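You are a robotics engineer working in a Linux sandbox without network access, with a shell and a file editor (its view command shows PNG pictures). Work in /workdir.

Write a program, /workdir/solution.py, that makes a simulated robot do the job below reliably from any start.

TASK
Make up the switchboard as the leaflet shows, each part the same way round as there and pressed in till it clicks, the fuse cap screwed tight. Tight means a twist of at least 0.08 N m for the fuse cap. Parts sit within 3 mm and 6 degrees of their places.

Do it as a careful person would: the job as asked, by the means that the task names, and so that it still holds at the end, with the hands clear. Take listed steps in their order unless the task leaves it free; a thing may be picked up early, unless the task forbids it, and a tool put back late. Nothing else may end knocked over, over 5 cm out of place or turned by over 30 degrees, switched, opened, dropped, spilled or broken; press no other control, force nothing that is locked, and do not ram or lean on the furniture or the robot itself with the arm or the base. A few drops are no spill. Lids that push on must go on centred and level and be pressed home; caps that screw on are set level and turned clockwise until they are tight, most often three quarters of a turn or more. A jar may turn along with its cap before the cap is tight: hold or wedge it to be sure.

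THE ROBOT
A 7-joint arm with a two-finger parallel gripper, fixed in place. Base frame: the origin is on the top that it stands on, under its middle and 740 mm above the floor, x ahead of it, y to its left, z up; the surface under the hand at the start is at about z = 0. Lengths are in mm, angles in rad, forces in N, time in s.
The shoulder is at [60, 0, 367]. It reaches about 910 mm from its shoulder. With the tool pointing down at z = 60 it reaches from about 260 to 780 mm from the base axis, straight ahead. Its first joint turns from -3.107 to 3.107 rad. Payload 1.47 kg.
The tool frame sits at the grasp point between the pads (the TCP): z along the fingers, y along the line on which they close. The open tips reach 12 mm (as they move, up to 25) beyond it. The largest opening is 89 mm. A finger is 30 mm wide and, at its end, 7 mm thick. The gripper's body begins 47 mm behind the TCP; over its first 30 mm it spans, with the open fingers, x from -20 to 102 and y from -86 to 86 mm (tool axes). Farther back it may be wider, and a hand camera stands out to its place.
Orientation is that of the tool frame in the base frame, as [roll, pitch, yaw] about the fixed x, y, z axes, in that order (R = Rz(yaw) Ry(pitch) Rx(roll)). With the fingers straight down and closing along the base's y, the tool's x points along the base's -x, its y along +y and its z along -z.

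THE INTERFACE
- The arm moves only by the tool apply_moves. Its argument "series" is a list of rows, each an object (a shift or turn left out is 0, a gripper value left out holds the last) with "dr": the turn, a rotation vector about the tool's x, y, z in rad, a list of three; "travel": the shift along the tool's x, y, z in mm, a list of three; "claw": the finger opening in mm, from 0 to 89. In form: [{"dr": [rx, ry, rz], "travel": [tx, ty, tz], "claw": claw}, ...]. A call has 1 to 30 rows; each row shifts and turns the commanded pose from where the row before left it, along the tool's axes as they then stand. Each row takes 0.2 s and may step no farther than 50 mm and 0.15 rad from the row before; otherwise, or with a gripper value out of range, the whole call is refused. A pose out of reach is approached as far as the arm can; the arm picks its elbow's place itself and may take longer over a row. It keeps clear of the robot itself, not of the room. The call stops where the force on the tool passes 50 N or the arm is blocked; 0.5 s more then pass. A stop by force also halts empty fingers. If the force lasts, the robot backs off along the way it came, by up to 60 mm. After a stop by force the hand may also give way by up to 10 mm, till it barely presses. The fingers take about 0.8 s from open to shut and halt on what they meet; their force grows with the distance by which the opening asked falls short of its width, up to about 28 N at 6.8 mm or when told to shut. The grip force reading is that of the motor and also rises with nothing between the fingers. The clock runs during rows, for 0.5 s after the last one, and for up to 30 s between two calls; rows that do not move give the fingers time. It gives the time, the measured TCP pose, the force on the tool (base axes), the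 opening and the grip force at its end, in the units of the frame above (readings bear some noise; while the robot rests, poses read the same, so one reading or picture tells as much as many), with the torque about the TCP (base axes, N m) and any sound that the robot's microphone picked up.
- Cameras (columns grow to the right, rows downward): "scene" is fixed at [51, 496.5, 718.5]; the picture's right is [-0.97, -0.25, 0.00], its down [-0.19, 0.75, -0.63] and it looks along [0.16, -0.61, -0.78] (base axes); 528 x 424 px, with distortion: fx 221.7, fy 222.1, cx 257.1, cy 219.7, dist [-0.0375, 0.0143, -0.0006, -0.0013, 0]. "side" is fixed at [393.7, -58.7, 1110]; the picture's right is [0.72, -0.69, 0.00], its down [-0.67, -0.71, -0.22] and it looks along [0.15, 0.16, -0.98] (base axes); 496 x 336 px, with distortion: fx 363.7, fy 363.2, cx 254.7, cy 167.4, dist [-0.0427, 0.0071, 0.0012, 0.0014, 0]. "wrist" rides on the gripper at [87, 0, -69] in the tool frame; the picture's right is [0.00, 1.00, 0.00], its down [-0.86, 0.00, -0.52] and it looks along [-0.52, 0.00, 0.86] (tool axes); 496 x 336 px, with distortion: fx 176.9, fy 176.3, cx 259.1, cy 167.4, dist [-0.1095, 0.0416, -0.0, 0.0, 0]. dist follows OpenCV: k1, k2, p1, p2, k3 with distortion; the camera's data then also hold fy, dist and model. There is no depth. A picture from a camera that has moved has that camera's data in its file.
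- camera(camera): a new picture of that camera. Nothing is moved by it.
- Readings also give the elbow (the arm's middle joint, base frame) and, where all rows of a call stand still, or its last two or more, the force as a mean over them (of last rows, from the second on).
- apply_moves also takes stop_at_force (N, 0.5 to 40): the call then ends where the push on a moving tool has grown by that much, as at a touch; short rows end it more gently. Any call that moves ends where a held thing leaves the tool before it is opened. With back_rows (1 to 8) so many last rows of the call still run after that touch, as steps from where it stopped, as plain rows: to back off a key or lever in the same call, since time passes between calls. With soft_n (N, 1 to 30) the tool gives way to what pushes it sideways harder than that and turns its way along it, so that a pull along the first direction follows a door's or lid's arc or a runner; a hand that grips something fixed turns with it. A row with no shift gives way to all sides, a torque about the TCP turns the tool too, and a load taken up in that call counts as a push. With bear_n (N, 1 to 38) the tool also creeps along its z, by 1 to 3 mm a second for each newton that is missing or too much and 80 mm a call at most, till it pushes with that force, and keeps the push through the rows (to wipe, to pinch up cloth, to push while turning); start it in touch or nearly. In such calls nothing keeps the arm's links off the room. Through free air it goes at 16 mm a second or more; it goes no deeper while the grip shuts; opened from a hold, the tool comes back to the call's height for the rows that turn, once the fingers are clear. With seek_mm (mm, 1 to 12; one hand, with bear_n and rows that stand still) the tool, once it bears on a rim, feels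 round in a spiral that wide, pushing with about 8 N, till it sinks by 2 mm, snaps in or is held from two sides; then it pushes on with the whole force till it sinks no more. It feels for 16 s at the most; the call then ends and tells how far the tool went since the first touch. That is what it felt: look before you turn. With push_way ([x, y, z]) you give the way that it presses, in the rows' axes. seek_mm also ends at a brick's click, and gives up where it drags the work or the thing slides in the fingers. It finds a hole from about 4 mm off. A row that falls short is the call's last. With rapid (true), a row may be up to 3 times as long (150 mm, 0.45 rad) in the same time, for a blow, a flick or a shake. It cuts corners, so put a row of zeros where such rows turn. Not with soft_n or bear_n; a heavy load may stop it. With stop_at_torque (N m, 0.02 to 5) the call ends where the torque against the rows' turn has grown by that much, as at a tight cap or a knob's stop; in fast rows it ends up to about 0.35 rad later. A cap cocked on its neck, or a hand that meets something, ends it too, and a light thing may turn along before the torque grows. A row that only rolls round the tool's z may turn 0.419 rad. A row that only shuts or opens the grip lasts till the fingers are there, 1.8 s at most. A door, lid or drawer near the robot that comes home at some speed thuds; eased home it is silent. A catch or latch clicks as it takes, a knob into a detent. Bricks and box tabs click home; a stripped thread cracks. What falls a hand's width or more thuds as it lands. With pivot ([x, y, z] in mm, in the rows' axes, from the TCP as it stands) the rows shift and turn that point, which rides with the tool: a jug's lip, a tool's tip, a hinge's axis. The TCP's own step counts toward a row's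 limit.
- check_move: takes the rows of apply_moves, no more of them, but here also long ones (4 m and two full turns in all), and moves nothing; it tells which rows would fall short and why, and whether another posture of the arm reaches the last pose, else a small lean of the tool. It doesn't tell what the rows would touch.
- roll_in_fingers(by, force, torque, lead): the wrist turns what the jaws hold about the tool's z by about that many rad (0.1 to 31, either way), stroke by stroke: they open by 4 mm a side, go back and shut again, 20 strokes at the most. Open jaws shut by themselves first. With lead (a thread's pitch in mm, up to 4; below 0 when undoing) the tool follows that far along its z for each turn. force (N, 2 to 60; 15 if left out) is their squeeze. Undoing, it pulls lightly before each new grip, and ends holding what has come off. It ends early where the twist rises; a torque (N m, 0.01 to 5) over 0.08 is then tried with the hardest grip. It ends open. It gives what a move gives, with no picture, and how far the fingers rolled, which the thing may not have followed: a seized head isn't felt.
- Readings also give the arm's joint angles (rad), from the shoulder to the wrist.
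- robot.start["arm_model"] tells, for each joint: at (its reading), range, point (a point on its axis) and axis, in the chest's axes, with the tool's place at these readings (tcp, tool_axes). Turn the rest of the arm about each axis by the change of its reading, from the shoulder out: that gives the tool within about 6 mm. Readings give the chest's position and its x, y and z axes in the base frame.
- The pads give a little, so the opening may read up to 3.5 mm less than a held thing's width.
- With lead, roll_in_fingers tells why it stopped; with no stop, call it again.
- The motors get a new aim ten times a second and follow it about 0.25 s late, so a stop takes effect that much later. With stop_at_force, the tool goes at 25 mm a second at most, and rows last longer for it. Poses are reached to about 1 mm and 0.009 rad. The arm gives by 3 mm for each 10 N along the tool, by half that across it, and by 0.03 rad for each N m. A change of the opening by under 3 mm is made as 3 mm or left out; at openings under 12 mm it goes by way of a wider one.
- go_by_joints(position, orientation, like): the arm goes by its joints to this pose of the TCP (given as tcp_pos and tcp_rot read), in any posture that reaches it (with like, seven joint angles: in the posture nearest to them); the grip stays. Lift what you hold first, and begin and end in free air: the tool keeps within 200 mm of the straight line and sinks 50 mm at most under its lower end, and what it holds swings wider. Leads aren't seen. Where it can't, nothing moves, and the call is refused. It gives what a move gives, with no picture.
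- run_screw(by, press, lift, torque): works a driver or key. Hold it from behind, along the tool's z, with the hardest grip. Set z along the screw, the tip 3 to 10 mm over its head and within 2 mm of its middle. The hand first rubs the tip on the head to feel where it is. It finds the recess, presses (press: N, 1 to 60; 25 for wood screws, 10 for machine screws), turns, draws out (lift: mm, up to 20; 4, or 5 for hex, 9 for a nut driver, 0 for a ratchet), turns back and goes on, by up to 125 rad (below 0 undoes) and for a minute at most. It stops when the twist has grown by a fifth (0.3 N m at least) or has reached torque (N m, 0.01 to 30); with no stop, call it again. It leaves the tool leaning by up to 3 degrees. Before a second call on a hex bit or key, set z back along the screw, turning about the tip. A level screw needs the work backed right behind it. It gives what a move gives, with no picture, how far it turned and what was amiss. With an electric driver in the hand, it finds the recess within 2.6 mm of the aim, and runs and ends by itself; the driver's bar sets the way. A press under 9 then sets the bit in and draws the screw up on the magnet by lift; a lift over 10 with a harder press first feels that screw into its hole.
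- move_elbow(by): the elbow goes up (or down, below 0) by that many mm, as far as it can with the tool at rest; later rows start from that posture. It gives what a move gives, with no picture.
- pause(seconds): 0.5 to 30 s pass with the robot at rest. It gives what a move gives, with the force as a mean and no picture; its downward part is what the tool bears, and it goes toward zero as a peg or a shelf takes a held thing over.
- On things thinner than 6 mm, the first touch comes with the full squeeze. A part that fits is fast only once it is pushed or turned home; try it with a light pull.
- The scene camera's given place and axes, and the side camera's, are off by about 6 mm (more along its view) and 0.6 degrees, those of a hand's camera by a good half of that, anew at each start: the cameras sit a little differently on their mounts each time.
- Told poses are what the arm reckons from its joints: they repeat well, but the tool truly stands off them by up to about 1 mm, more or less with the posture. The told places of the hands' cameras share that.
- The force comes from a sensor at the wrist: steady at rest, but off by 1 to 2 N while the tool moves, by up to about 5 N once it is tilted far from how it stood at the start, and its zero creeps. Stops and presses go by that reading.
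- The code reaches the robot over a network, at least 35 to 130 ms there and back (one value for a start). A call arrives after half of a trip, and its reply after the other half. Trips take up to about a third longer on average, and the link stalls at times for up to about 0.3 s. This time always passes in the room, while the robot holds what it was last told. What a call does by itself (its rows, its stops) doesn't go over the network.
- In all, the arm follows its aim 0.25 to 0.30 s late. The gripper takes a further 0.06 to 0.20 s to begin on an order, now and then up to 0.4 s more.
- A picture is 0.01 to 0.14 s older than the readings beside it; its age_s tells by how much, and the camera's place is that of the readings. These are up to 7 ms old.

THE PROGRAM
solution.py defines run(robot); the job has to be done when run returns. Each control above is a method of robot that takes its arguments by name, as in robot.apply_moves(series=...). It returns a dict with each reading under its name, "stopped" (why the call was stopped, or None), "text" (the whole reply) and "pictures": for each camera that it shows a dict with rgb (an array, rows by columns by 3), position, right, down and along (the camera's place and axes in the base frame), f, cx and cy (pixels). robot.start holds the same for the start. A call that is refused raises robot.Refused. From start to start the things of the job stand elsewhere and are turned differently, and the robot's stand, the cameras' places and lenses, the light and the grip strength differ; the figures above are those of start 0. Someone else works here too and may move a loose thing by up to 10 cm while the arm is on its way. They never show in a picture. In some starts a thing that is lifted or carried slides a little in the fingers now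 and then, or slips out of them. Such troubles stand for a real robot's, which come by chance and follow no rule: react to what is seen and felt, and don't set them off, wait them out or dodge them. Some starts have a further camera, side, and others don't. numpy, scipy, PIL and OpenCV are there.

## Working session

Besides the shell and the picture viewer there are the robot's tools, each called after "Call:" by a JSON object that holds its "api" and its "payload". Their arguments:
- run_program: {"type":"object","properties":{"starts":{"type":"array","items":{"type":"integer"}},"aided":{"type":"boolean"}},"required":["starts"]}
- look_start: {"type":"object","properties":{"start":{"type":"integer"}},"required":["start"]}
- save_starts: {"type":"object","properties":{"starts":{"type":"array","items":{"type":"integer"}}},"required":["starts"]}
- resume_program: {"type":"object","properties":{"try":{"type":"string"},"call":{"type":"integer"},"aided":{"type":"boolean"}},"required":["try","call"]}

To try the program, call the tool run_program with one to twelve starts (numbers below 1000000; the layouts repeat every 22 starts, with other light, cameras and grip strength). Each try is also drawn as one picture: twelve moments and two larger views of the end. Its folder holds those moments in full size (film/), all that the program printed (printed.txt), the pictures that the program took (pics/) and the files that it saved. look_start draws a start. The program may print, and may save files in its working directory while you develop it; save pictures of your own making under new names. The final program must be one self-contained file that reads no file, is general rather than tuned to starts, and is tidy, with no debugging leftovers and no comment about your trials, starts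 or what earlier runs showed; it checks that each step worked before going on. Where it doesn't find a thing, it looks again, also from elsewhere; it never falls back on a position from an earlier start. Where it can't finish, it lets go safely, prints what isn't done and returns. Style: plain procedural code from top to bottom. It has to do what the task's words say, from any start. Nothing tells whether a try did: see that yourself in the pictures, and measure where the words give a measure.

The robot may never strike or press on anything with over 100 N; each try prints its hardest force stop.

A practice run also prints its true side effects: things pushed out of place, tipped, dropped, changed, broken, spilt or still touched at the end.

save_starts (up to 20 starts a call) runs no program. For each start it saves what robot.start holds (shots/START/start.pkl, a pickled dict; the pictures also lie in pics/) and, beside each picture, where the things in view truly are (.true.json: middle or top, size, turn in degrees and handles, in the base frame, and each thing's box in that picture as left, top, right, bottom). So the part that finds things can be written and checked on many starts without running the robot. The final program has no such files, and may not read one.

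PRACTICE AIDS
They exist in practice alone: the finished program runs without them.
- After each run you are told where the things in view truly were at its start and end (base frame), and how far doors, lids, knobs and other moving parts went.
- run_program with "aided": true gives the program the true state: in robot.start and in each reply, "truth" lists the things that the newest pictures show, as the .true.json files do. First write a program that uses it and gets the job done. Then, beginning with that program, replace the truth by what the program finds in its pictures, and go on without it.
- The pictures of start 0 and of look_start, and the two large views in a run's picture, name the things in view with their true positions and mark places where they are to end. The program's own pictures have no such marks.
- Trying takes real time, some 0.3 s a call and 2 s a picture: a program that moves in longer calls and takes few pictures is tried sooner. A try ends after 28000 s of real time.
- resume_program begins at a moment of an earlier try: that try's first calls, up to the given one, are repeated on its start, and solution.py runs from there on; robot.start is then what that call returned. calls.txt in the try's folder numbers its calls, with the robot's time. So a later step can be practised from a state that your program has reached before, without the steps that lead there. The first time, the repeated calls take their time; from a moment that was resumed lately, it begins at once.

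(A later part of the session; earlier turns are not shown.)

View /tmp/ends.png

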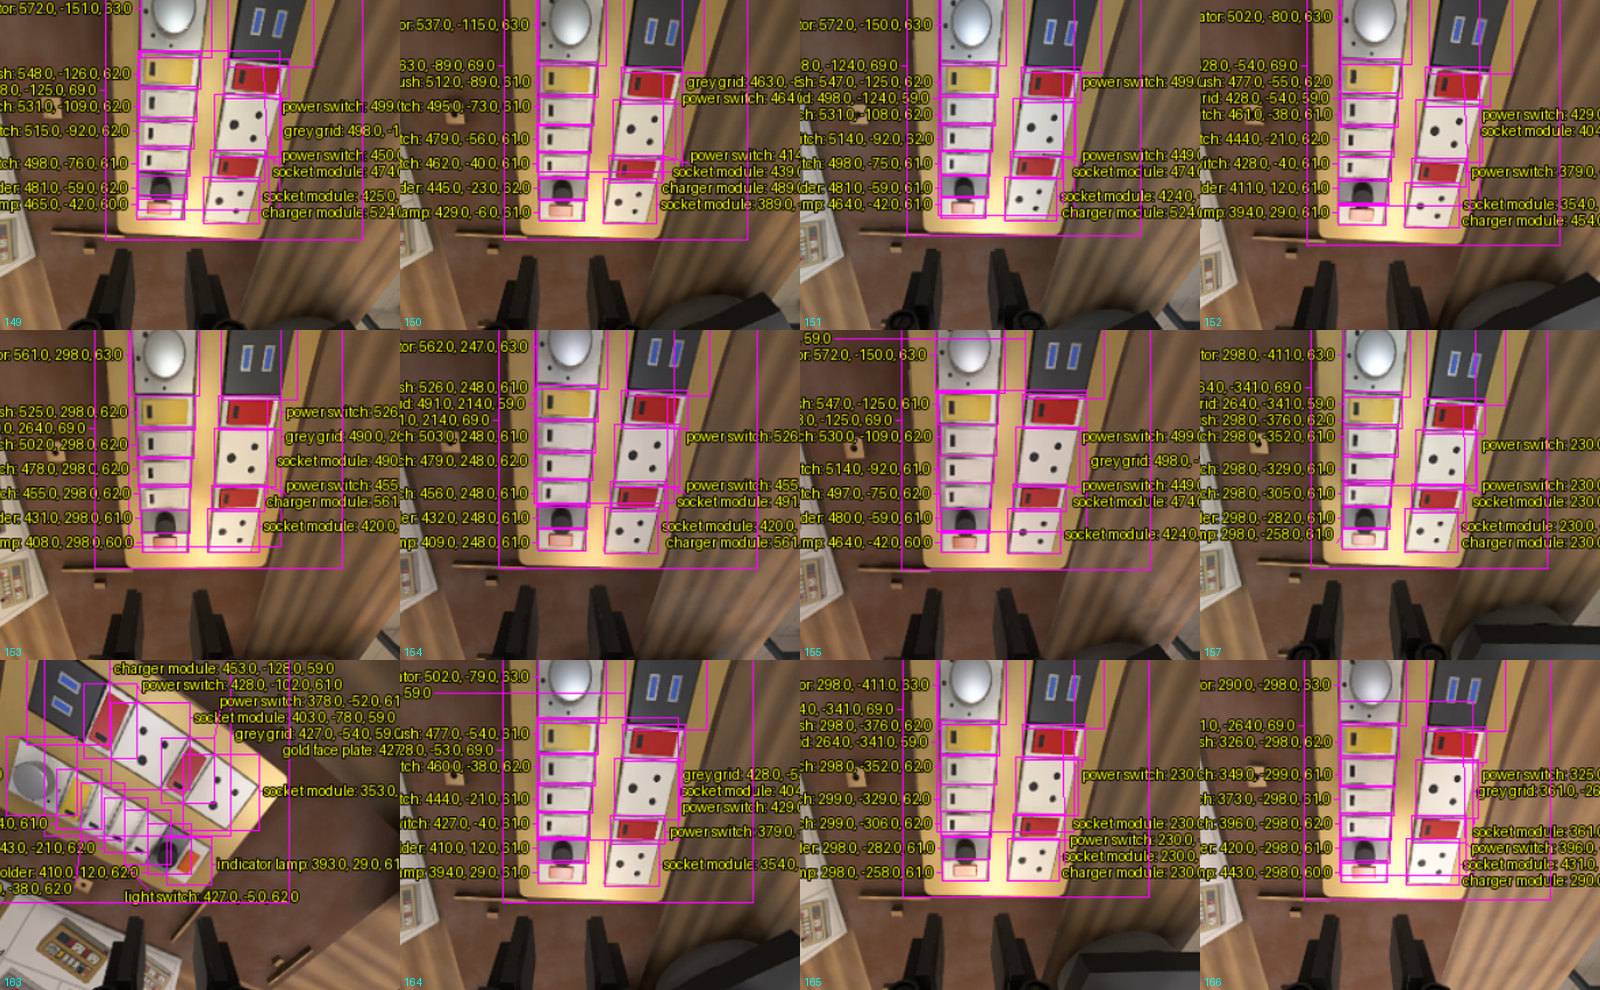

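```bash
cd /workdir; sed -n '/^def press_home/,$p' solution.py
```

```text
def press_home(name, seat):
    """Presses a part that lies in its place, harder if need be. Tells whether it is home."""
    return any(NOW['lift'] > -2.8 and thumb(name, seat, limit) for limit in ((6,) if name == 'fuse' else (26, 36)))


def screw_cap():
    """Turns the cap on its holder till it is tight, undoing it if it binds early. Tells whether it got tight."""
    act([{}] * 4, bear_n=4)
    rolled = 0
    for _ in range(5):
        reply = note(NOW['robot'].roll_in_fingers(by=12, force=20, torque=.14, lead=1))
        rolled += reply['fingers rolled']
        if 'torque asked for' in (reply['stopped'] or ''):
            if rolled > 4:
                return True
            note(NOW['robot'].roll_in_fingers(by=-rolled - 2, force=20, lead=-1))
            rolled = 0
    return False


def lead_in(name, seat):
    """Brings the held part into its place, as far as the fingers may go. Tells whether it is in."""
    entry, floor = entry_of(name), lowest_lift(seat, NOW['grip'], NOW['width'], obstacles(NOW['held']))
    for nudge in NUDGES:
        goal = chain(shifted(seat, seat[1] @ (*nudge, 0)), NOW['grip'])
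        reach(shifted(goal, UP * (entry + 2.5)))
        NOW['clicks'] = 0
        met = holding() and touch_down(min(entry + 2.5 - floor, 16 if name == 'fuse cap' else 8))
        if not holding():
            return False
        if met and lift_of(seat) > max(entry - 2.5, floor + 1.5) and entry > 5:
            act([{}] * 2, bear_n=4, seek_mm=3, push_way=list(-UP @ NOW['tool'][1]))
            if lift_of(seat) > max(entry - 2.5, floor + 1.5):
                slide(shifted(NOW['tool'], UP * 5))
                continue
        NOW['lift'] = lift_of(seat)
        if name not in (*FRAMES, 'knob', 'fuse cap') and not NOW['clicks']:
            press(goal[0][2] + floor, 5 if name == 'fuse' or floor > 1.5 else 24)
            NOW['lift'] = NOW['depth'] - goal[0][2]
        if NOW['clicks'] or NOW['lift'] < 2.5 or not name.endswith('bar'):
            return True
        slide(shifted(NOW['tool'], UP * 5))
    return name in FRAMES


def put_in(place):
    """Fits the held part at its place on the board. Tells whether it is home."""
    thing = NOW['held']
    name, hover = thing['name'], UP * max(entry_of(thing['name']) + 25, 80 - place[0][2])
    entered = fly(joints_for(chain(shifted(chain(WORLD['board'], place), hover), NOW['grip'])))
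    if not check_hold():
        return False
    if entered:
        view = snapshot()
        entered = measure_grip(view) or name in (*FRAMES, 'fuse')
        if name not in FRAMES:
            measure_board([view])
    seat = chain(WORLD['board'], place)
    if not (entered and lead_in(name, seat)):
        if check_hold():
            slide(shifted(NOW['tool'], hover))
            set_down(placed())
        return False
    home = name == 'fuse cap' and screw_cap()
    release(7)
    slide(shifted(NOW['tool'], UP * 35))
    if name != 'fuse cap':
        home = (NOW['clicks'] or name == 'fuse') and NOW['lift'] < 2.5 or press_home(name, seat)
    thing.update(pose=shifted(seat, UP * max(NOW['lift'], 0)), play=IN_HOLE)
    if name in FRAMES and not (home and NOW['clicks']):
        NOW['missed'], home = seat, False
    if home:
        forget(thing)
    return home


def lies_in(name, pose, seat):
    """Whether a part lies in the mouth of its place, or deeper."""
    mouth = shifted(seat, UP * np.clip((pose[0] - seat[0])[2], 0, entry_of(name) + 2))
    offsets = [apart(chain(pose, placed(yaw=spin)), mouth) for spin in same_turns(name)]
    most_distance, most_angle = 5 if name == 'face plate' else 2, .2 if name in ROUND else .1
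    return any(distance < most_distance and angle < most_angle for distance, angle in offsets)


def fell_in(name, place):
    """Looks round for a part that has gone missing. Tells whether it fell into its place and was pressed home there."""
    last, seat = NOW.pop('missed'), chain(WORLD['board'], place)
    if name in FRAMES:
        find_frame(*named(name))
    else:
        for distance, spins_to_try in ((300, (-1.3, 0, 1.3)), (240, (-1.9, -.6, .7))):
            views = look_at((*last[0][:2], 25), distance, spins_to_try)
            left = review(views)
            rummage(name, views, last, True)
            look_closer(left[:3])
            if name not in missing():
                break
    inside = [thing for thing in named(name) if lies_in(name, thing['pose'], seat)]
    hidden = name in missing() and np.hypot(*(last[0] - seat[0])[:2]) < 40
    NOW['lift'] = entry_of(name) + 5
    home = (inside or hidden) and name != 'fuse cap' and not name.endswith('bar') and press_home(name, seat)
    if home and inside:
        forget(inside[0])
    return home


def fit(name, place):
    """Gets a part of this name home at its place, trying anew after a mishap."""
    if name in FRAMES:
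        measure_board(look_at(WORLD['board'][0] + UP * 60, 220, (-1.5, 1.5)))
    NOW['clicks'] = 0
    for _ in range(15):
        plan = take(name, place)
        if plan and put_in(chain(place, placed(yaw=plan['spin']))) or 'missed' in NOW and fell_in(name, place):
            WORLD['open'].remove(name)
            WORLD['fitted'].append((name, place))
            return
    raise RuntimeError('the %s did not go home' % name)


def withdraw():
    """Sets down what the hand still holds and takes the hand clear."""
    try:
        if holding():
            set_down(placed())
    except Exception:
        slide(shifted(NOW['tool'], -UP * 200), 8, stop_at_force=4)
        release(14)
    slide(shifted(NOW['tool'], -NOW['tool'][1][:, 2] * 80))


def run(robot):
    """Finds the parts and fits them one after the other."""
    NOW['robot'] = robot
    note(robot.start)
    read_arm(robot.start)
    WORLD['open'] = [name for name, *_ in STEPS]
    try:
        survey()
        for name, *spot in STEPS:
            fit(name, placed(*spot))
        print('The switchboard is made up.')
    except Exception as trouble:
        print('Stopped: %s. Not fitted: %s.' % (trouble, ', '.join(WORLD['open'])))
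    withdraw()
```

```bash
cd /workdir; sed -n '/^def note/,/^def snapshot/p' solution.py; tail -8 runs/040_start163/calls.txt; tail -8 runs/040_start164/calls.txt; cat dev/build.py
```

```text
def note(reply):
    """Keeps a reply's readings and counts its clicks; a pop means that a part has sprung out again."""
    NOW.update(tool=(np.array(reply['tcp_pos']), Rotation.from_euler('xyz', reply['tcp_rot']).as_matrix()),
               joints=np.array(reply['joint angles']), force=np.array(reply['force']), opening=reply['opening'],
               stopped=reply['stopped'])
    for sound in re.findall(r'snap|click|\bpop\b', reply['text']):
        NOW['clicks'] = 0 if sound == 'pop' else NOW['clicks'] + 1
    return reply


def act(rows, **options):
    return note(NOW['robot'].apply_moves(series=rows, **options))


def set_opening(opening):
    act([{'claw': float(np.clip(opening, 0, 89))}, {}])


def slide(goal, step=40, **options):
    """Moves the tool straight to a pose. Tells whether it got there unhindered."""
    position, axes = NOW['tool']
    twist, shift = turn_of(axes.T @ goal[1]), goal[0] - position
    count = min(int(max(np.linalg.norm(shift) / step, np.linalg.norm(twist) / .12)) + 1, 29)
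    rows = [{'dr': list(twist / count), 'travel': list(shift / count @ axes @ turn(twist * k / count))}
            for k in range(count)]
    act(rows + [{}], **options)
    return not NOW['stopped'] and apart(NOW['tool'], goal)[0] < 3


def reach(goal):
    """Moves the tool to a pose and takes out what it misses it by, unless something stops it."""
    for _ in range(3):
        distance, angle = apart(NOW['tool'], goal)
        if (distance > .3 or angle > .004) and not slide(goal) and NOW['stopped']:
            return


def touch_down(depth):
    """Lowers the tool slowly by so much. Tells whether it met something."""
    slide(shifted(NOW['tool'], -UP * depth), 1.2, stop_at_force=3)
    return bool(NOW['stopped'])


def press(lowest, limit):
    """Pushes down step by step, giving way sideways, till a click, the force limit or the lowest height."""
    zero, clicks, load = NOW['force'], NOW['clicks'], np.zeros(3)
    for _ in range(30):
        left = NOW['tool'][0][2] - lowest
        if NOW['clicks'] > clicks or load[2] > limit or left < .4:
            break
        act([{'travel': list(np.r_[.1 * load[:2], -min(left + .3, 1.8 if load[2] > 4 else 3.5)] @ NOW['tool'][1])}, {}])
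        load = NOW['force'] - zero
    NOW['depth'] = NOW['tool'][0][2]
    if load[2] > 3:
        act([{'travel': list(UP * load[2] / STIFFNESS @ NOW['tool'][1])}])


def holding():
    return NOW['held'] is not None and abs(NOW['opening'] - NOW['width']) < 3.5


def held_pose(tool=None):
    return chain(tool or NOW['tool'], inverse(NOW['grip']))


def spare_room(route):
    """Whether the hand and its load stay clear of all things along a route of joint angles, and the room to spare."""
    path = np.vstack([np.linspace(a, b, 3 + int(abs(b - a).max() * 7)) for a, b in zip(route, route[1:])])
    tools, others = [forward(joints)[0] for joints in path], obstacles(NOW['held'])
    room = []
    for joints, tool in zip(path, tools):
        load = [solids([(NOW['held']['name'], held_pose(tool))])] if NOW['held'] else []
        room.append(gap(np.vstack([hand(tool, NOW['opening']), forearm(joints), *load]), others, 45))
    places = np.array([position for position, _ in tools])
    need = [room[end] - 2 + .15 * np.linalg.norm(places - places[end], axis=1) for end in (0, -1)]
    return min(room) > min(room[0], room[-1], 10) - 3, (room - np.minimum(np.minimum(*need), 42)).min()


def swing(joints, halvings=3):
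    """Goes to these joint angles in one joint move; where that is refused, in shorter ones or straight."""
    position, axes = forward(joints)[0]
    angles = Rotation.from_matrix(axes).as_euler('xyz')
    try:
        note(NOW['robot'].go_by_joints(position=list(position), orientation=list(angles), like=list(joints)))
    except NOW['robot'].Refused:
        if not halvings:
            slide((position, axes), 20, stop_at_force=10)
        elif swing((NOW['joints'] + joints) / 2, halvings - 1):
            swing(joints, halvings - 1)
    return not NOW['stopped'] and apart(NOW['tool'], (position, axes))[0] < 10


def fly(goal):
    """Goes to these joint angles, over all that is in the way. Tells whether it got there."""
    start, raised, best = NOW['joints'], -np.eye(7)[1], ((False, -np.inf), None)
    for stops in ([], *[[(start + goal) / 2 + raised * by] for by in (.2, .4)],
                  *[[start + raised * by, goal + raised * by] for by in (.2, .4, .7)]):
        if best[0] < (True, 0):
            best = max(best, (spare_room([start, *stops, goal]), stops), key=lambda option: option[0])
    (clear, _), stops = best
    for joints in [*stops, goal]:
        arrived = clear and swing(joints)
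        if NOW['stopped'] or NOW['held'] and not holding():
            return False
    return arrived


def snapshot():
790 1073.5 s apply_moves
791 1074.5 s apply_moves
792 1077.4 s apply_moves
793 1078.8 s apply_moves
794 1136.3 s roll_in_fingers
795 1137.4 s apply_moves
796 1138.4 s apply_moves
797 1139.8 s apply_moves
782 1074.7 s apply_moves
783 1077.5 s apply_moves
784 1078.8 s apply_moves
785 1126.9 s roll_in_fingers
786 1139.0 s roll_in_fingers
787 1140.0 s apply_moves
788 1140.9 s apply_moves
789 1142.3 s apply_moves
import glob,sys
def source(final):
    out=[]
    for f in sorted(glob.glob('/workdir/dev/p[0-9]_*.py')):
        for l in open(f).read().rstrip('\n').split('\n'):
            if l.endswith('  # dev'):
                if not final: out.append(l)
            elif l.endswith('  # final'):
                if final: out.append(l[:-9])
            else: out.append(l)
        out.append('')
    s='\n'.join(out)
    return s if final else s+open('/workdir/dev/hooks.py').read()
if __name__=='__main__':
    s=source('final' in sys.argv)+(open('/workdir/dev/extra.py').read() if 'extra' in sys.argv else ''); compile(s,'s','exec'); open('/workdir/solution.py','w').write(s); print(s.count('\n'),'lines')
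```

```bash
cd /workdir; sed -n '/^def forget/,/^def entry_of/p' solution.py
```

```text
def forget(thing):
    WORLD['things'] = [other for other in WORLD['things'] if other is not thing]


def review(views):
    """Forgets the parts that the views show to be gone, and enters the new ones. Returns the unexplained spots."""
    for thing in [thing for thing in WORLD['things'] if thing['name'] not in FRAMES and not thing.get('play')]:
        close = [view for view in views if np.linalg.norm(eye_of(view)[0] - middle_of(thing)) < 330]
        for view in close:
            explain(view, known(thing))
        close = [view for view in close if lookup(view, carry(thing['pose'], corners_in(thing['name'])))[1].mean() > .7]
        if close and likeness_at(thing['name'], thing['pose'], close) < .1 * SIZES[thing['name']]:
            forget(thing)
    return discover(views, 120)


def hunt(name):
    """Looks all over the table for a part."""
    rounds = [[(carry(WORLD['kit'], (x, y, 25)), 290, spin) for x, y in ((0, 0), *ROUNDS)] for spin in (0, 1.2)]
    rounds.append([(carry(WORLD['kit'], (x, y, 0)), 330, 0) for x, y in OUTSKIRTS])
    for targets in rounds:
        views = tour(targets)
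        left = review(views)
        for target, _, _ in targets:
            rummage(name, best_views(views, target + UP * 50, 3), placed(*target), False)
        if not named(name):
            look_closer(left[:4])
        if named(name):
            return
    raise RuntimeError('the %s was not found' % name)


def inspect(thing, views):
    """Measures a loose part anew and checks what it is. Tells whether it is still known under its name."""
    name, before = thing['name'], thing['pose']
    if name in FRAMES:
        return locate_frame(thing, views) or find_frame(thing)
    for view in views:
        explain(view, known(thing))
    if thing.get('play') and len(thing.get('tried', [])) < 4:
        pose, share = align(views, name, before, thing['play'])
        options = {name: (1 + share, pose)} if share > .2 else {}
    else:
        options = identify(views, height_map(known(thing)), middle_of(thing), thing)
    earlier = {other: quality for other, (quality, _) in thing['options'].items()}
    for other, (quality, pose) in options.items():
        options[other] = quality + .5 * max(earlier.get(other, 0) - max(earlier.values()), -.2), pose
    thing.update(options=options, name=None)
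    assign()
    if thing['name'] != name:
        NOW['missed'] = before
        return False
    pose = thing['pose']
    unsure = abs(pose[1][2, 2]) < .6 and (name in ROUND or marks_shown(name, pose, views) < .3)
    twins = [chain(chain(pose, change), placed(yaw=spin))
             for change in look_alikes(name)[:4 if unsure else 1] for spin in same_turns(name)]
    thing['pose'] = min(twins, key=lambda twin: apart(twin, before)[1])
    return True


def hide(view, things):
    """Masks what these things cover in a view."""
    if things:
        view['free'] = view['free'] & ~ndimage.binary_dilation(trace(eye_of(view), things)[1], iterations=3)


def measure_board(views):
    """Measures the board's place by its topmost frame."""
    name, place = [('box', placed()), *[part for part in WORLD['fitted'] if part[0] in FRAMES]][-1]
    for view in views:
        if name == 'grid':
            hide(view, [(other, chain(WORLD['board'], spot)) for other, spot in WORLD['fitted'][3:]])
        if NOW['held']:
            hide(view, [(NOW['held']['name'], held_pose())])
    (pose,), share = fit_edges(views, [(edges_of(name), chain(WORLD['board'], place), int(name == 'box'))],
                               (3, 2, 1.5), (1, 1, .01, .01, .01, 1))
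    board = chain(pose, inverse(place))
    if share > .4 and abs(carry(inverse(WORLD['kit']), board[0])[:2]).max() < 2:
        WORLD['board'] = board


def measure_grip(view):
    """Notes how the part sits in the fingers now, in case it has slid. Tells whether it could be made out."""
    name, start, axes = NOW['held']['name'], held_pose(), NOW['tool'][1]
    explain(view, [])
    if name in FRAMES:
        before = fit_edges([view], [(edges_of(name), start, 0)], (3, 2, 1.5), (.5, .5, .5, .3, .3, .3))[1]
        closing = abs(axes[:, 1] @ start[1]) > .7
        play = np.r_[np.where(closing, .3, 2), np.where(closing, 3, .3)]
        guesses = [held_pose((NOW['tool'][0], axes @ turn((0, tip, 0)))) for tip in (0, -.05, .05, -.1, .1, -.17, .17)]
        fits = [fit_edges([view], [(edges_of(name), guess, 0)], (5, 3, 2, 1.5), play) for guess in guesses]
        (pose,), share = max(fits, key=lambda fit: fit[1] - 2 * apart(fit[0][0], start)[1])
        slid = share > before + .25
    else:
        before = align([view], name, start, (.5, .5, .4, .1, .1, .2), axes, 4)[1]
        guesses = [shifted(start, shift) for shift in (0 * UP, -4 * UP, -8 * UP, 5 * axes[:, 0], -5 * axes[:, 0])]
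        fits = [align([view], name, guess, (2, .5, 4, .2, 3, .3), axes, 10)
                for guess in guesses[:1 if before > .5 else 5]]
        pose, share = max(fits, key=lambda fit: fit[1])
        slid = share > max(before + .2, .55)
    if slid:
        NOW['grip'] = chain(inverse(pose), NOW['tool'])
    return share > .15


# ---------------------------------------------------------------- handling

def release(extra):
    NOW['held'] = None
    set_opening(NOW['width'] + extra)


def check_hold():
    """Tells whether the part is still in the fingers; if not, it has to be looked for."""
    thing = NOW['held']
    if thing and not holding():
        NOW['missed'] = thing['pose'] = placed(*held_pose()[0][:2], 20, yaw_of(held_pose()))
        if thing['name'] not in FRAMES:
            forget(thing)
        release(20)
        slide(shifted(NOW['tool'], UP * 30))
    return NOW['held'] is not None


def grasp(thing, plan):
    """From above a part, takes hold of it and lifts it. Tells whether that worked."""
    tool, back = plan['tool'], shifted(plan['tool'], plan['way'] * STANDOFF)
    arrived = apart(NOW['tool'], back)[0] < 2 or slide(back)
    arrived = arrived and (slide(tool, 5, stop_at_force=6) or apart(NOW['tool'], tool)[0] < 2)
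    if arrived and thing['name'] == 'fuse' and abs(thing['pose'][1][2, 2]) < .6:
        touch_down(5)
    if arrived:
        set_opening(0)
    if not arrived or abs(NOW['opening'] - plan['width']) > 3:
        thing.setdefault('tried', []).append(tool)
        set_opening(plan['opening'])
        slide(back)
        return False
    thing['tried'] = []
    NOW.update(held=thing, width=NOW['opening'], grip=chain(plan['grip'], chain(inverse(tool), NOW['tool'])))
    slide(back, 25)
    return check_hold()


def set_down(rest):
    """Sets the held part on a free spot, in this rest."""
    thing = NOW['held']
    plan = set_down_plan(thing, NOW['grip'], NOW['width'], rest, free_spots(thing), obstacles(thing), .3)
    if plan is None:
        raise RuntimeError('no room was found to set the %s down' % thing['name'])
    arrived = fly(plan['hover'])
    if check_hold():
        if not arrived:
            raise RuntimeError('no way was found to set the %s down' % thing['name'])
        measure_grip(snapshot())
        part = held_pose(plan['tool'])
        corners = corners_in(thing['name'])
        height = carry(part, corners)[:, 2].min() - carry(plan['part'], corners)[:, 2].min()
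        slide(shifted(plan['tool'], UP * (6 - min(height, 0))))
        touch_down(14 - min(height, 0))
        part = held_pose()
        thing['pose'] = placed(*part[0][:2], plan['ground'], yaw_of(part)) if tilt_of(part) < .65 else part
        thing['play'] = WEDGED if thing['name'] == 'fuse' else None
        release(14)
        slide(shifted(NOW['tool'], plan['way'] * STANDOFF))
        inspect(thing, [snapshot()])


def take(name, place):
    """One try at getting a part into a grip in which it can be fitted. Returns that grip's plan, or None."""
    if not named(name):
        hunt(name)
    if name in FRAMES and named(name)[0].get('tried'):
        find_frame(*named(name))
    plans = [(fitting_plan(thing, place), thing) for thing in named(name)]
    plan, thing = min(plans, key=lambda pair: (not on_board(middle_of(pair[1])),
                                               pair[0]['cost'] if pair[0] else 20 + tilt_of(pair[1]['pose'])))
    views = []
    if name not in FRAMES and (not plan or plan['cost'] > 4):
        views = look_at(middle_of(thing), 200, (-1.3, 1.3)) or look_at(middle_of(thing), 230, (-.7, .7))
        if views and not inspect(thing, views):
            return None
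        plan = fitting_plan(thing, place)
        if not plan or plan['cost'] > 4 and name != 'fuse':
            plan = staging_plan(thing) or plan
    if not plan:
        if thing.get('play') == WEDGED:
            forget(thing)
        review(look_at(middle_of(thing), 230, (-.7, .7)))
        return None
    before = thing['pose']
    if not fly(plan['hover']):
        thing.setdefault('tried', []).append(plan['tool'])
        return None
    set_opening(plan['opening'])
    if not inspect(thing, [snapshot(), *views]):
        return None
    change = chain(thing['pose'], inverse(before))
    tool = chain(change, plan['tool'])
    distance, angle = apart(tool, plan['tool'])
    part = chain(tool, inverse(plan['grip']))
    fresh = distance < 8 and angle < .2 and way_in(thing, tool, plan['width'], part, obstacles(thing), .5)
    if not fresh or not grasp(thing, {**plan, 'tool': tool, 'way': fresh['way']}):
        return None
    if 'rest' in plan:
        set_down(plan['rest'])
        return None
    return plan


# ---------------------------------------------------------------- fitting

# The leaflet's steps: each part with its place in the box's frame, y toward the leaflet.
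STEPS = [('neutral bar', -50, 0, 16), ('earth bar', 50, 0, 16), ('grid', 0, 0, 52),
         ('lamp', -82.25, 34, 43), ('fuse holder', -58.75, 34, 43),
         *[('light switch', x, 34, 43) for x in (-35.25, -11.75, 11.75)],
         ('bell push', 35.25, 34, 43), ('fan regulator', 70.5, 34, 43),
         ('socket', -70.5, -34, 43), ('socket', 0, -34, 43), ('charger', 70.5, -34, 43),
         ('power switch', -35.25, -34, 43), ('power switch', 35.25, -34, 43),
         ('face plate', 0, 0, 65.5), ('fuse', -58.75, 34, 56), ('knob', 70.5, 34, 75), ('fuse cap', -58.75, 34, 76)]
# How far above its seat a part first meets what takes it; 22 for the modules.
ENTRIES = {'neutral bar': 1.5, 'earth bar': 1.5, 'grid': 5, 'face plate': 12, 'fuse': 23, 'knob': 8, 'fuse cap': 12}
NUDGES = [(0, 0), (0, .9), (0, -.9), (.9, 0), (-.9, 0)]


def entry_of(name):
```

```bash
cd /workdir; python3 - <<'E'
import glob,re
for d in sorted(glob.glob('/workdir/runs/040_*')):
    L=[l.split() for l in open(d+'/calls.txt')]
    s=''.join({'apply_moves':'.','camera':'C','go_by_joints':'g','roll_in_fingers':'R'}[l[3]] for l in L)
    hits=[(m.start()+1,m.group().count('C'),L[m.start()][1]) for m in re.finditer(r'(g+\.C){3,}',s) if m.start()>5]
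    print(d[-3:],hits)
E
```

```text
149 [(609, 3, '802.6')]
150 []
151 []
152 []
153 []
154 []
155 []
157 [(150, 3, '212.4')]
163 []
164 []
165 [(837, 5, '1208.8')]
166 []
```

```bash
cd /workdir; cat > /tmp/around.py <<'E'
import sys,glob
from PIL import Image, ImageDraw
def pics(d):
    L=[l.split() for l in open(d+'/calls.txt')]
    cams=[(int(l[0]),l[1]) for l in L if l[3]=='camera']
    P=sorted(glob.glob(d+'/pics/*_wrist.png'),key=lambda p:int(p.split('/')[-1].split('_')[0]))
    return cams,P
def sheet(items,out,cols=4,w=400):
    h=w*336//496
    M=Image.new('RGB',(cols*w,h*((len(items)+cols-1)//cols)))
    for i,(p,t) in enumerate(items):
        im=Image.open(p).convert('RGB').resize((w,h),Image.LANCZOS); ImageDraw.Draw(im).text((4,4),t,fill=(0,255,255))
        M.paste(im,((i%cols)*w,(i//cols)*h))
    M.save(out)
if __name__=='__main__':
    items=[]
    for spec in sys.argv[2:]:
        d,a,b=spec.split(':'); cams,P=pics(d)
        off=len(P)-len(cams); print(d,len(P),len(cams))
        items+=[(P[i+off],'%s c%d %ss'%(d[-3:],c,t)) for i,(c,t) in enumerate(cams) if int(a)<=c<=int(b)]
    print(len(items)); sheet(items,sys.argv[1])
E
python3 /tmp/around.py /tmp/a.png runs/040_start149:590:640 runs/040_start157:135:180; sed -n 596,612p runs/040_start149/calls.txt | tr '\n' ';'; echo; sed -n 135,152p runs/040_start157/calls.txt | tr '\n' ';'
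```

```text
runs/040_start149 84 83
runs/040_start157 99 98
17
596 787.6 s apply_moves;597 787.7 s camera;598 789.3 s apply_moves;599 791.2 s apply_moves;600 792.3 s apply_moves;601 793.5 s apply_moves;602 794.3 s apply_moves;603 794.3 s camera;604 796.8 s go_by_joints;605 798.8 s go_by_joints;606 800.3 s apply_moves;607 801.1 s apply_moves;608 801.1 s camera;609 802.6 s go_by_joints;610 803.5 s apply_moves;611 803.5 s camera;612 805.8 s go_by_joints;
135 193.3 s go_by_joints;136 194.6 s go_by_joints;137 195.4 s apply_moves;138 195.5 s camera;139 197.0 s apply_moves;140 198.8 s apply_moves;141 200.0 s apply_moves;142 201.2 s apply_moves;143 202.0 s apply_moves;144 202.1 s camera;145 204.4 s go_by_joints;146 206.3 s go_by_joints;147 208.1 s apply_moves;148 208.9 s apply_moves;149 208.9 s camera;150 212.4 s go_by_joints;151 213.2 s apply_moves;152 213.2 s camera;
```

View /tmp/a.png

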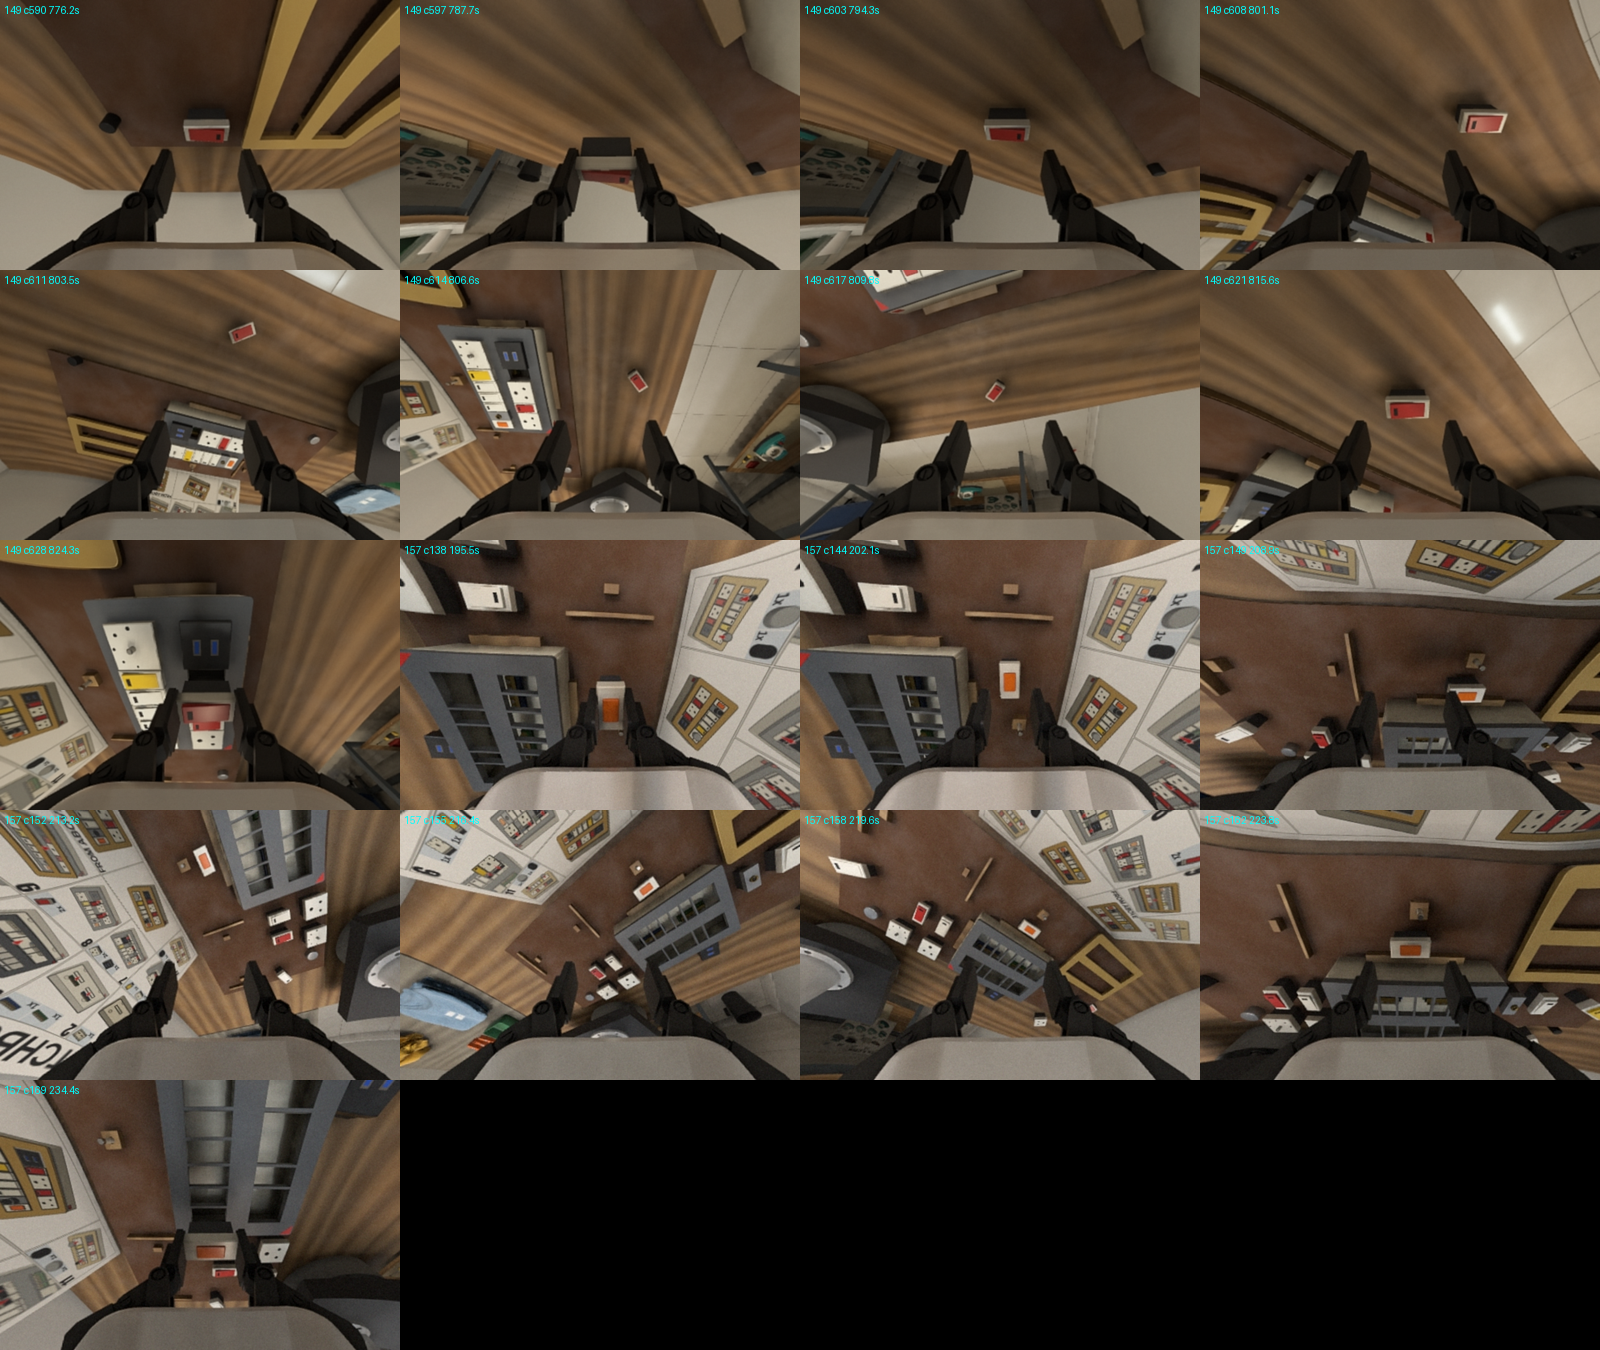

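```bash
cd /workdir; python3 /tmp/around.py /tmp/a.png runs/040_start165:818:992; python3 - <<'E'
import sys; sys.path.insert(0,'/tmp')
from around import *
d='runs/040_start165'; cams,P=pics(d)
it=[(P[i+1].replace('runs','runs'),'c%d %ss'%(c,t)) for i,(c,t) in enumerate(cams) if 818<=c<=992]
sheet(it,'/tmp/a.png',6,280)
it=[(P[i+1],'c%d %ss'%(c,t)) for i,(c,t) in enumerate(cams) if 575<=c<=690]
sheet(it,'/tmp/b.png',6,280)
E
```

```text
runs/040_start165 132 131
35
```

View /tmp/a.png

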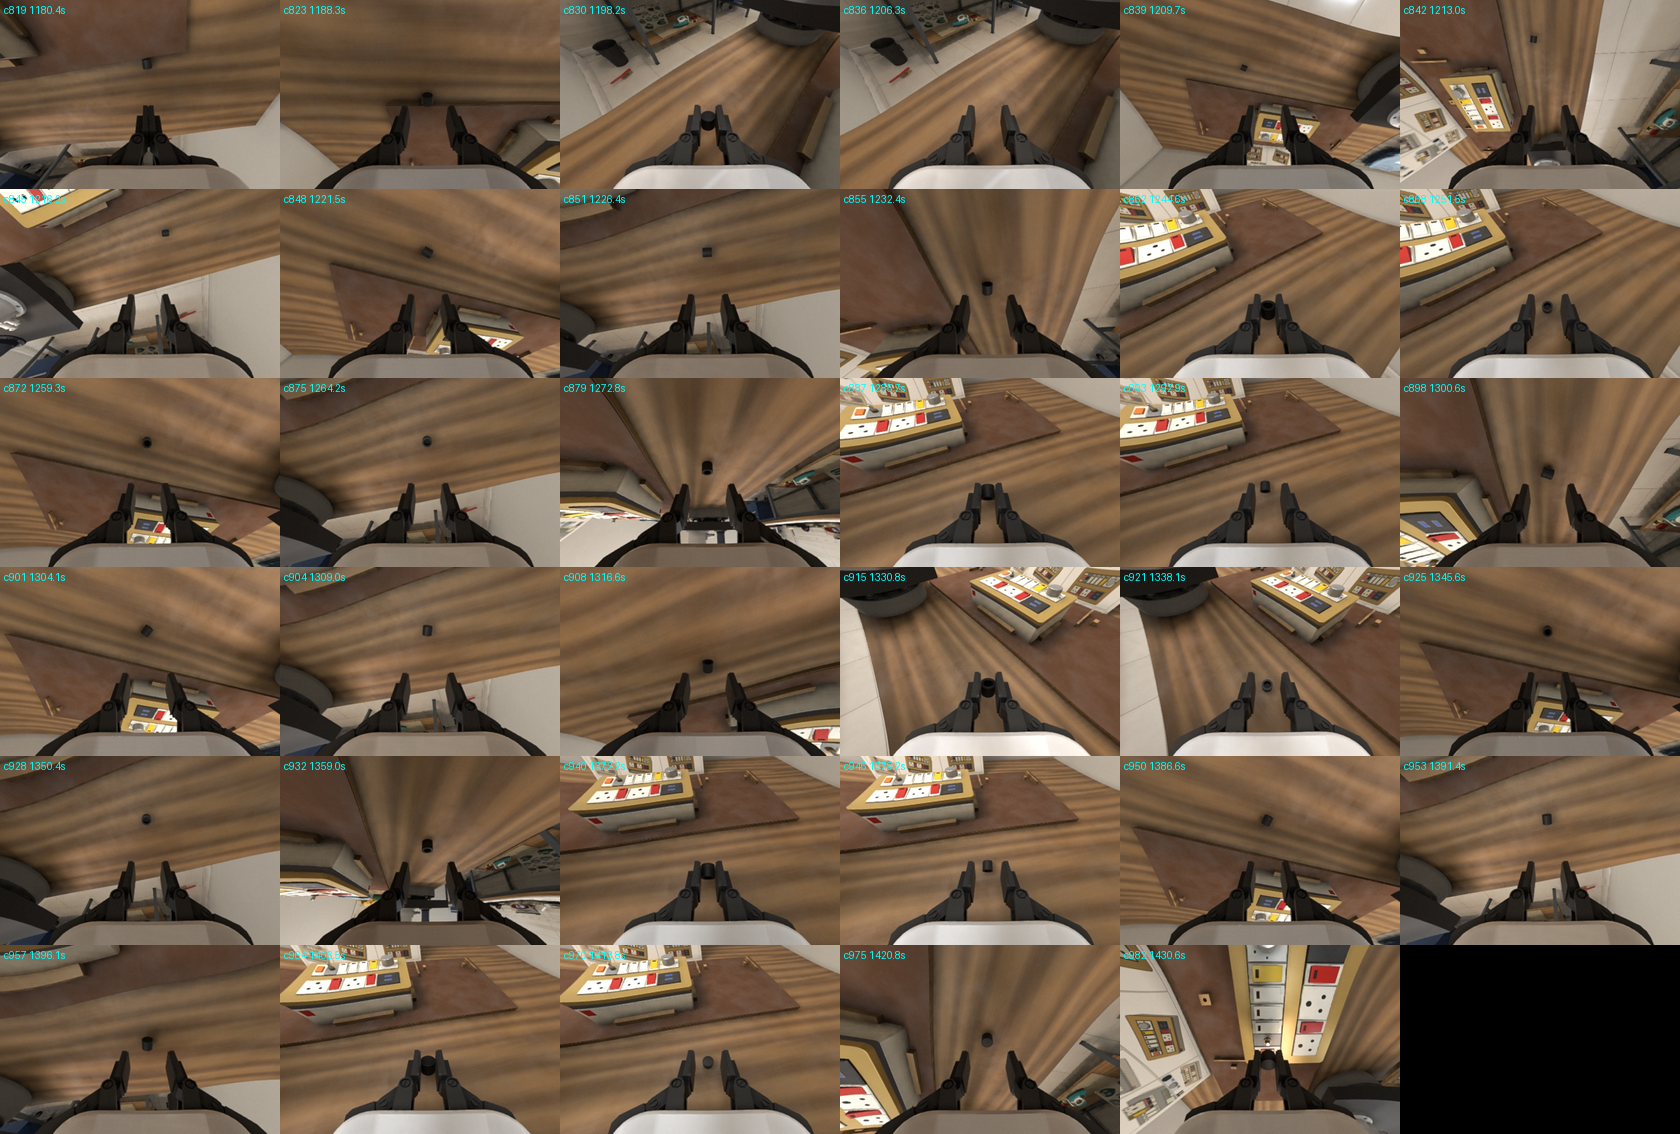

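View /tmp/b.png

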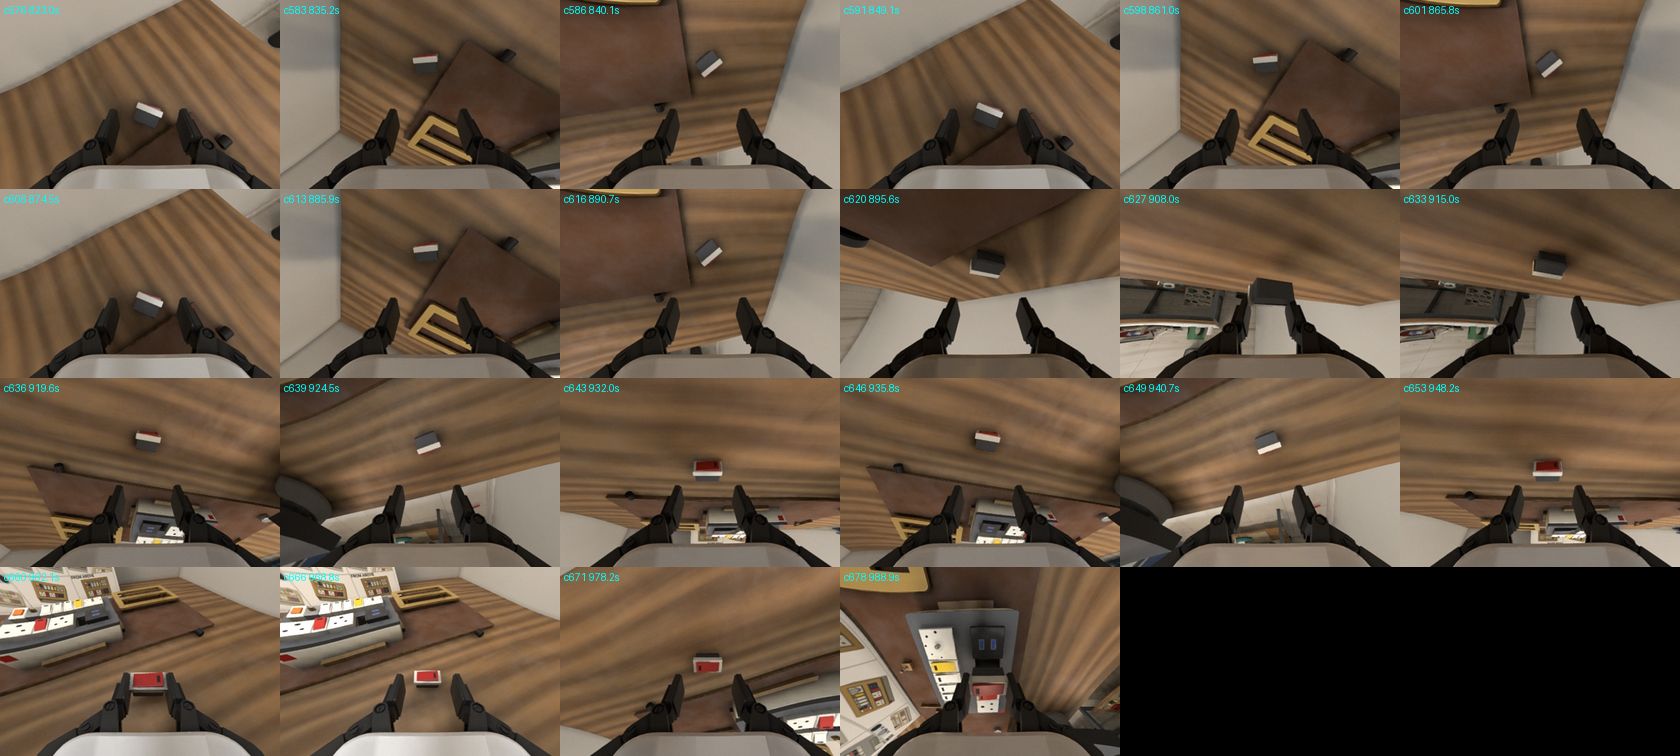

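```bash
cd /workdir; python3 dev/build.py final; cmp solution.py final_v1.py && echo "sources match final"; python3 dev/build.py
```

```text
1909 lines
sources match final
1994 lines
```

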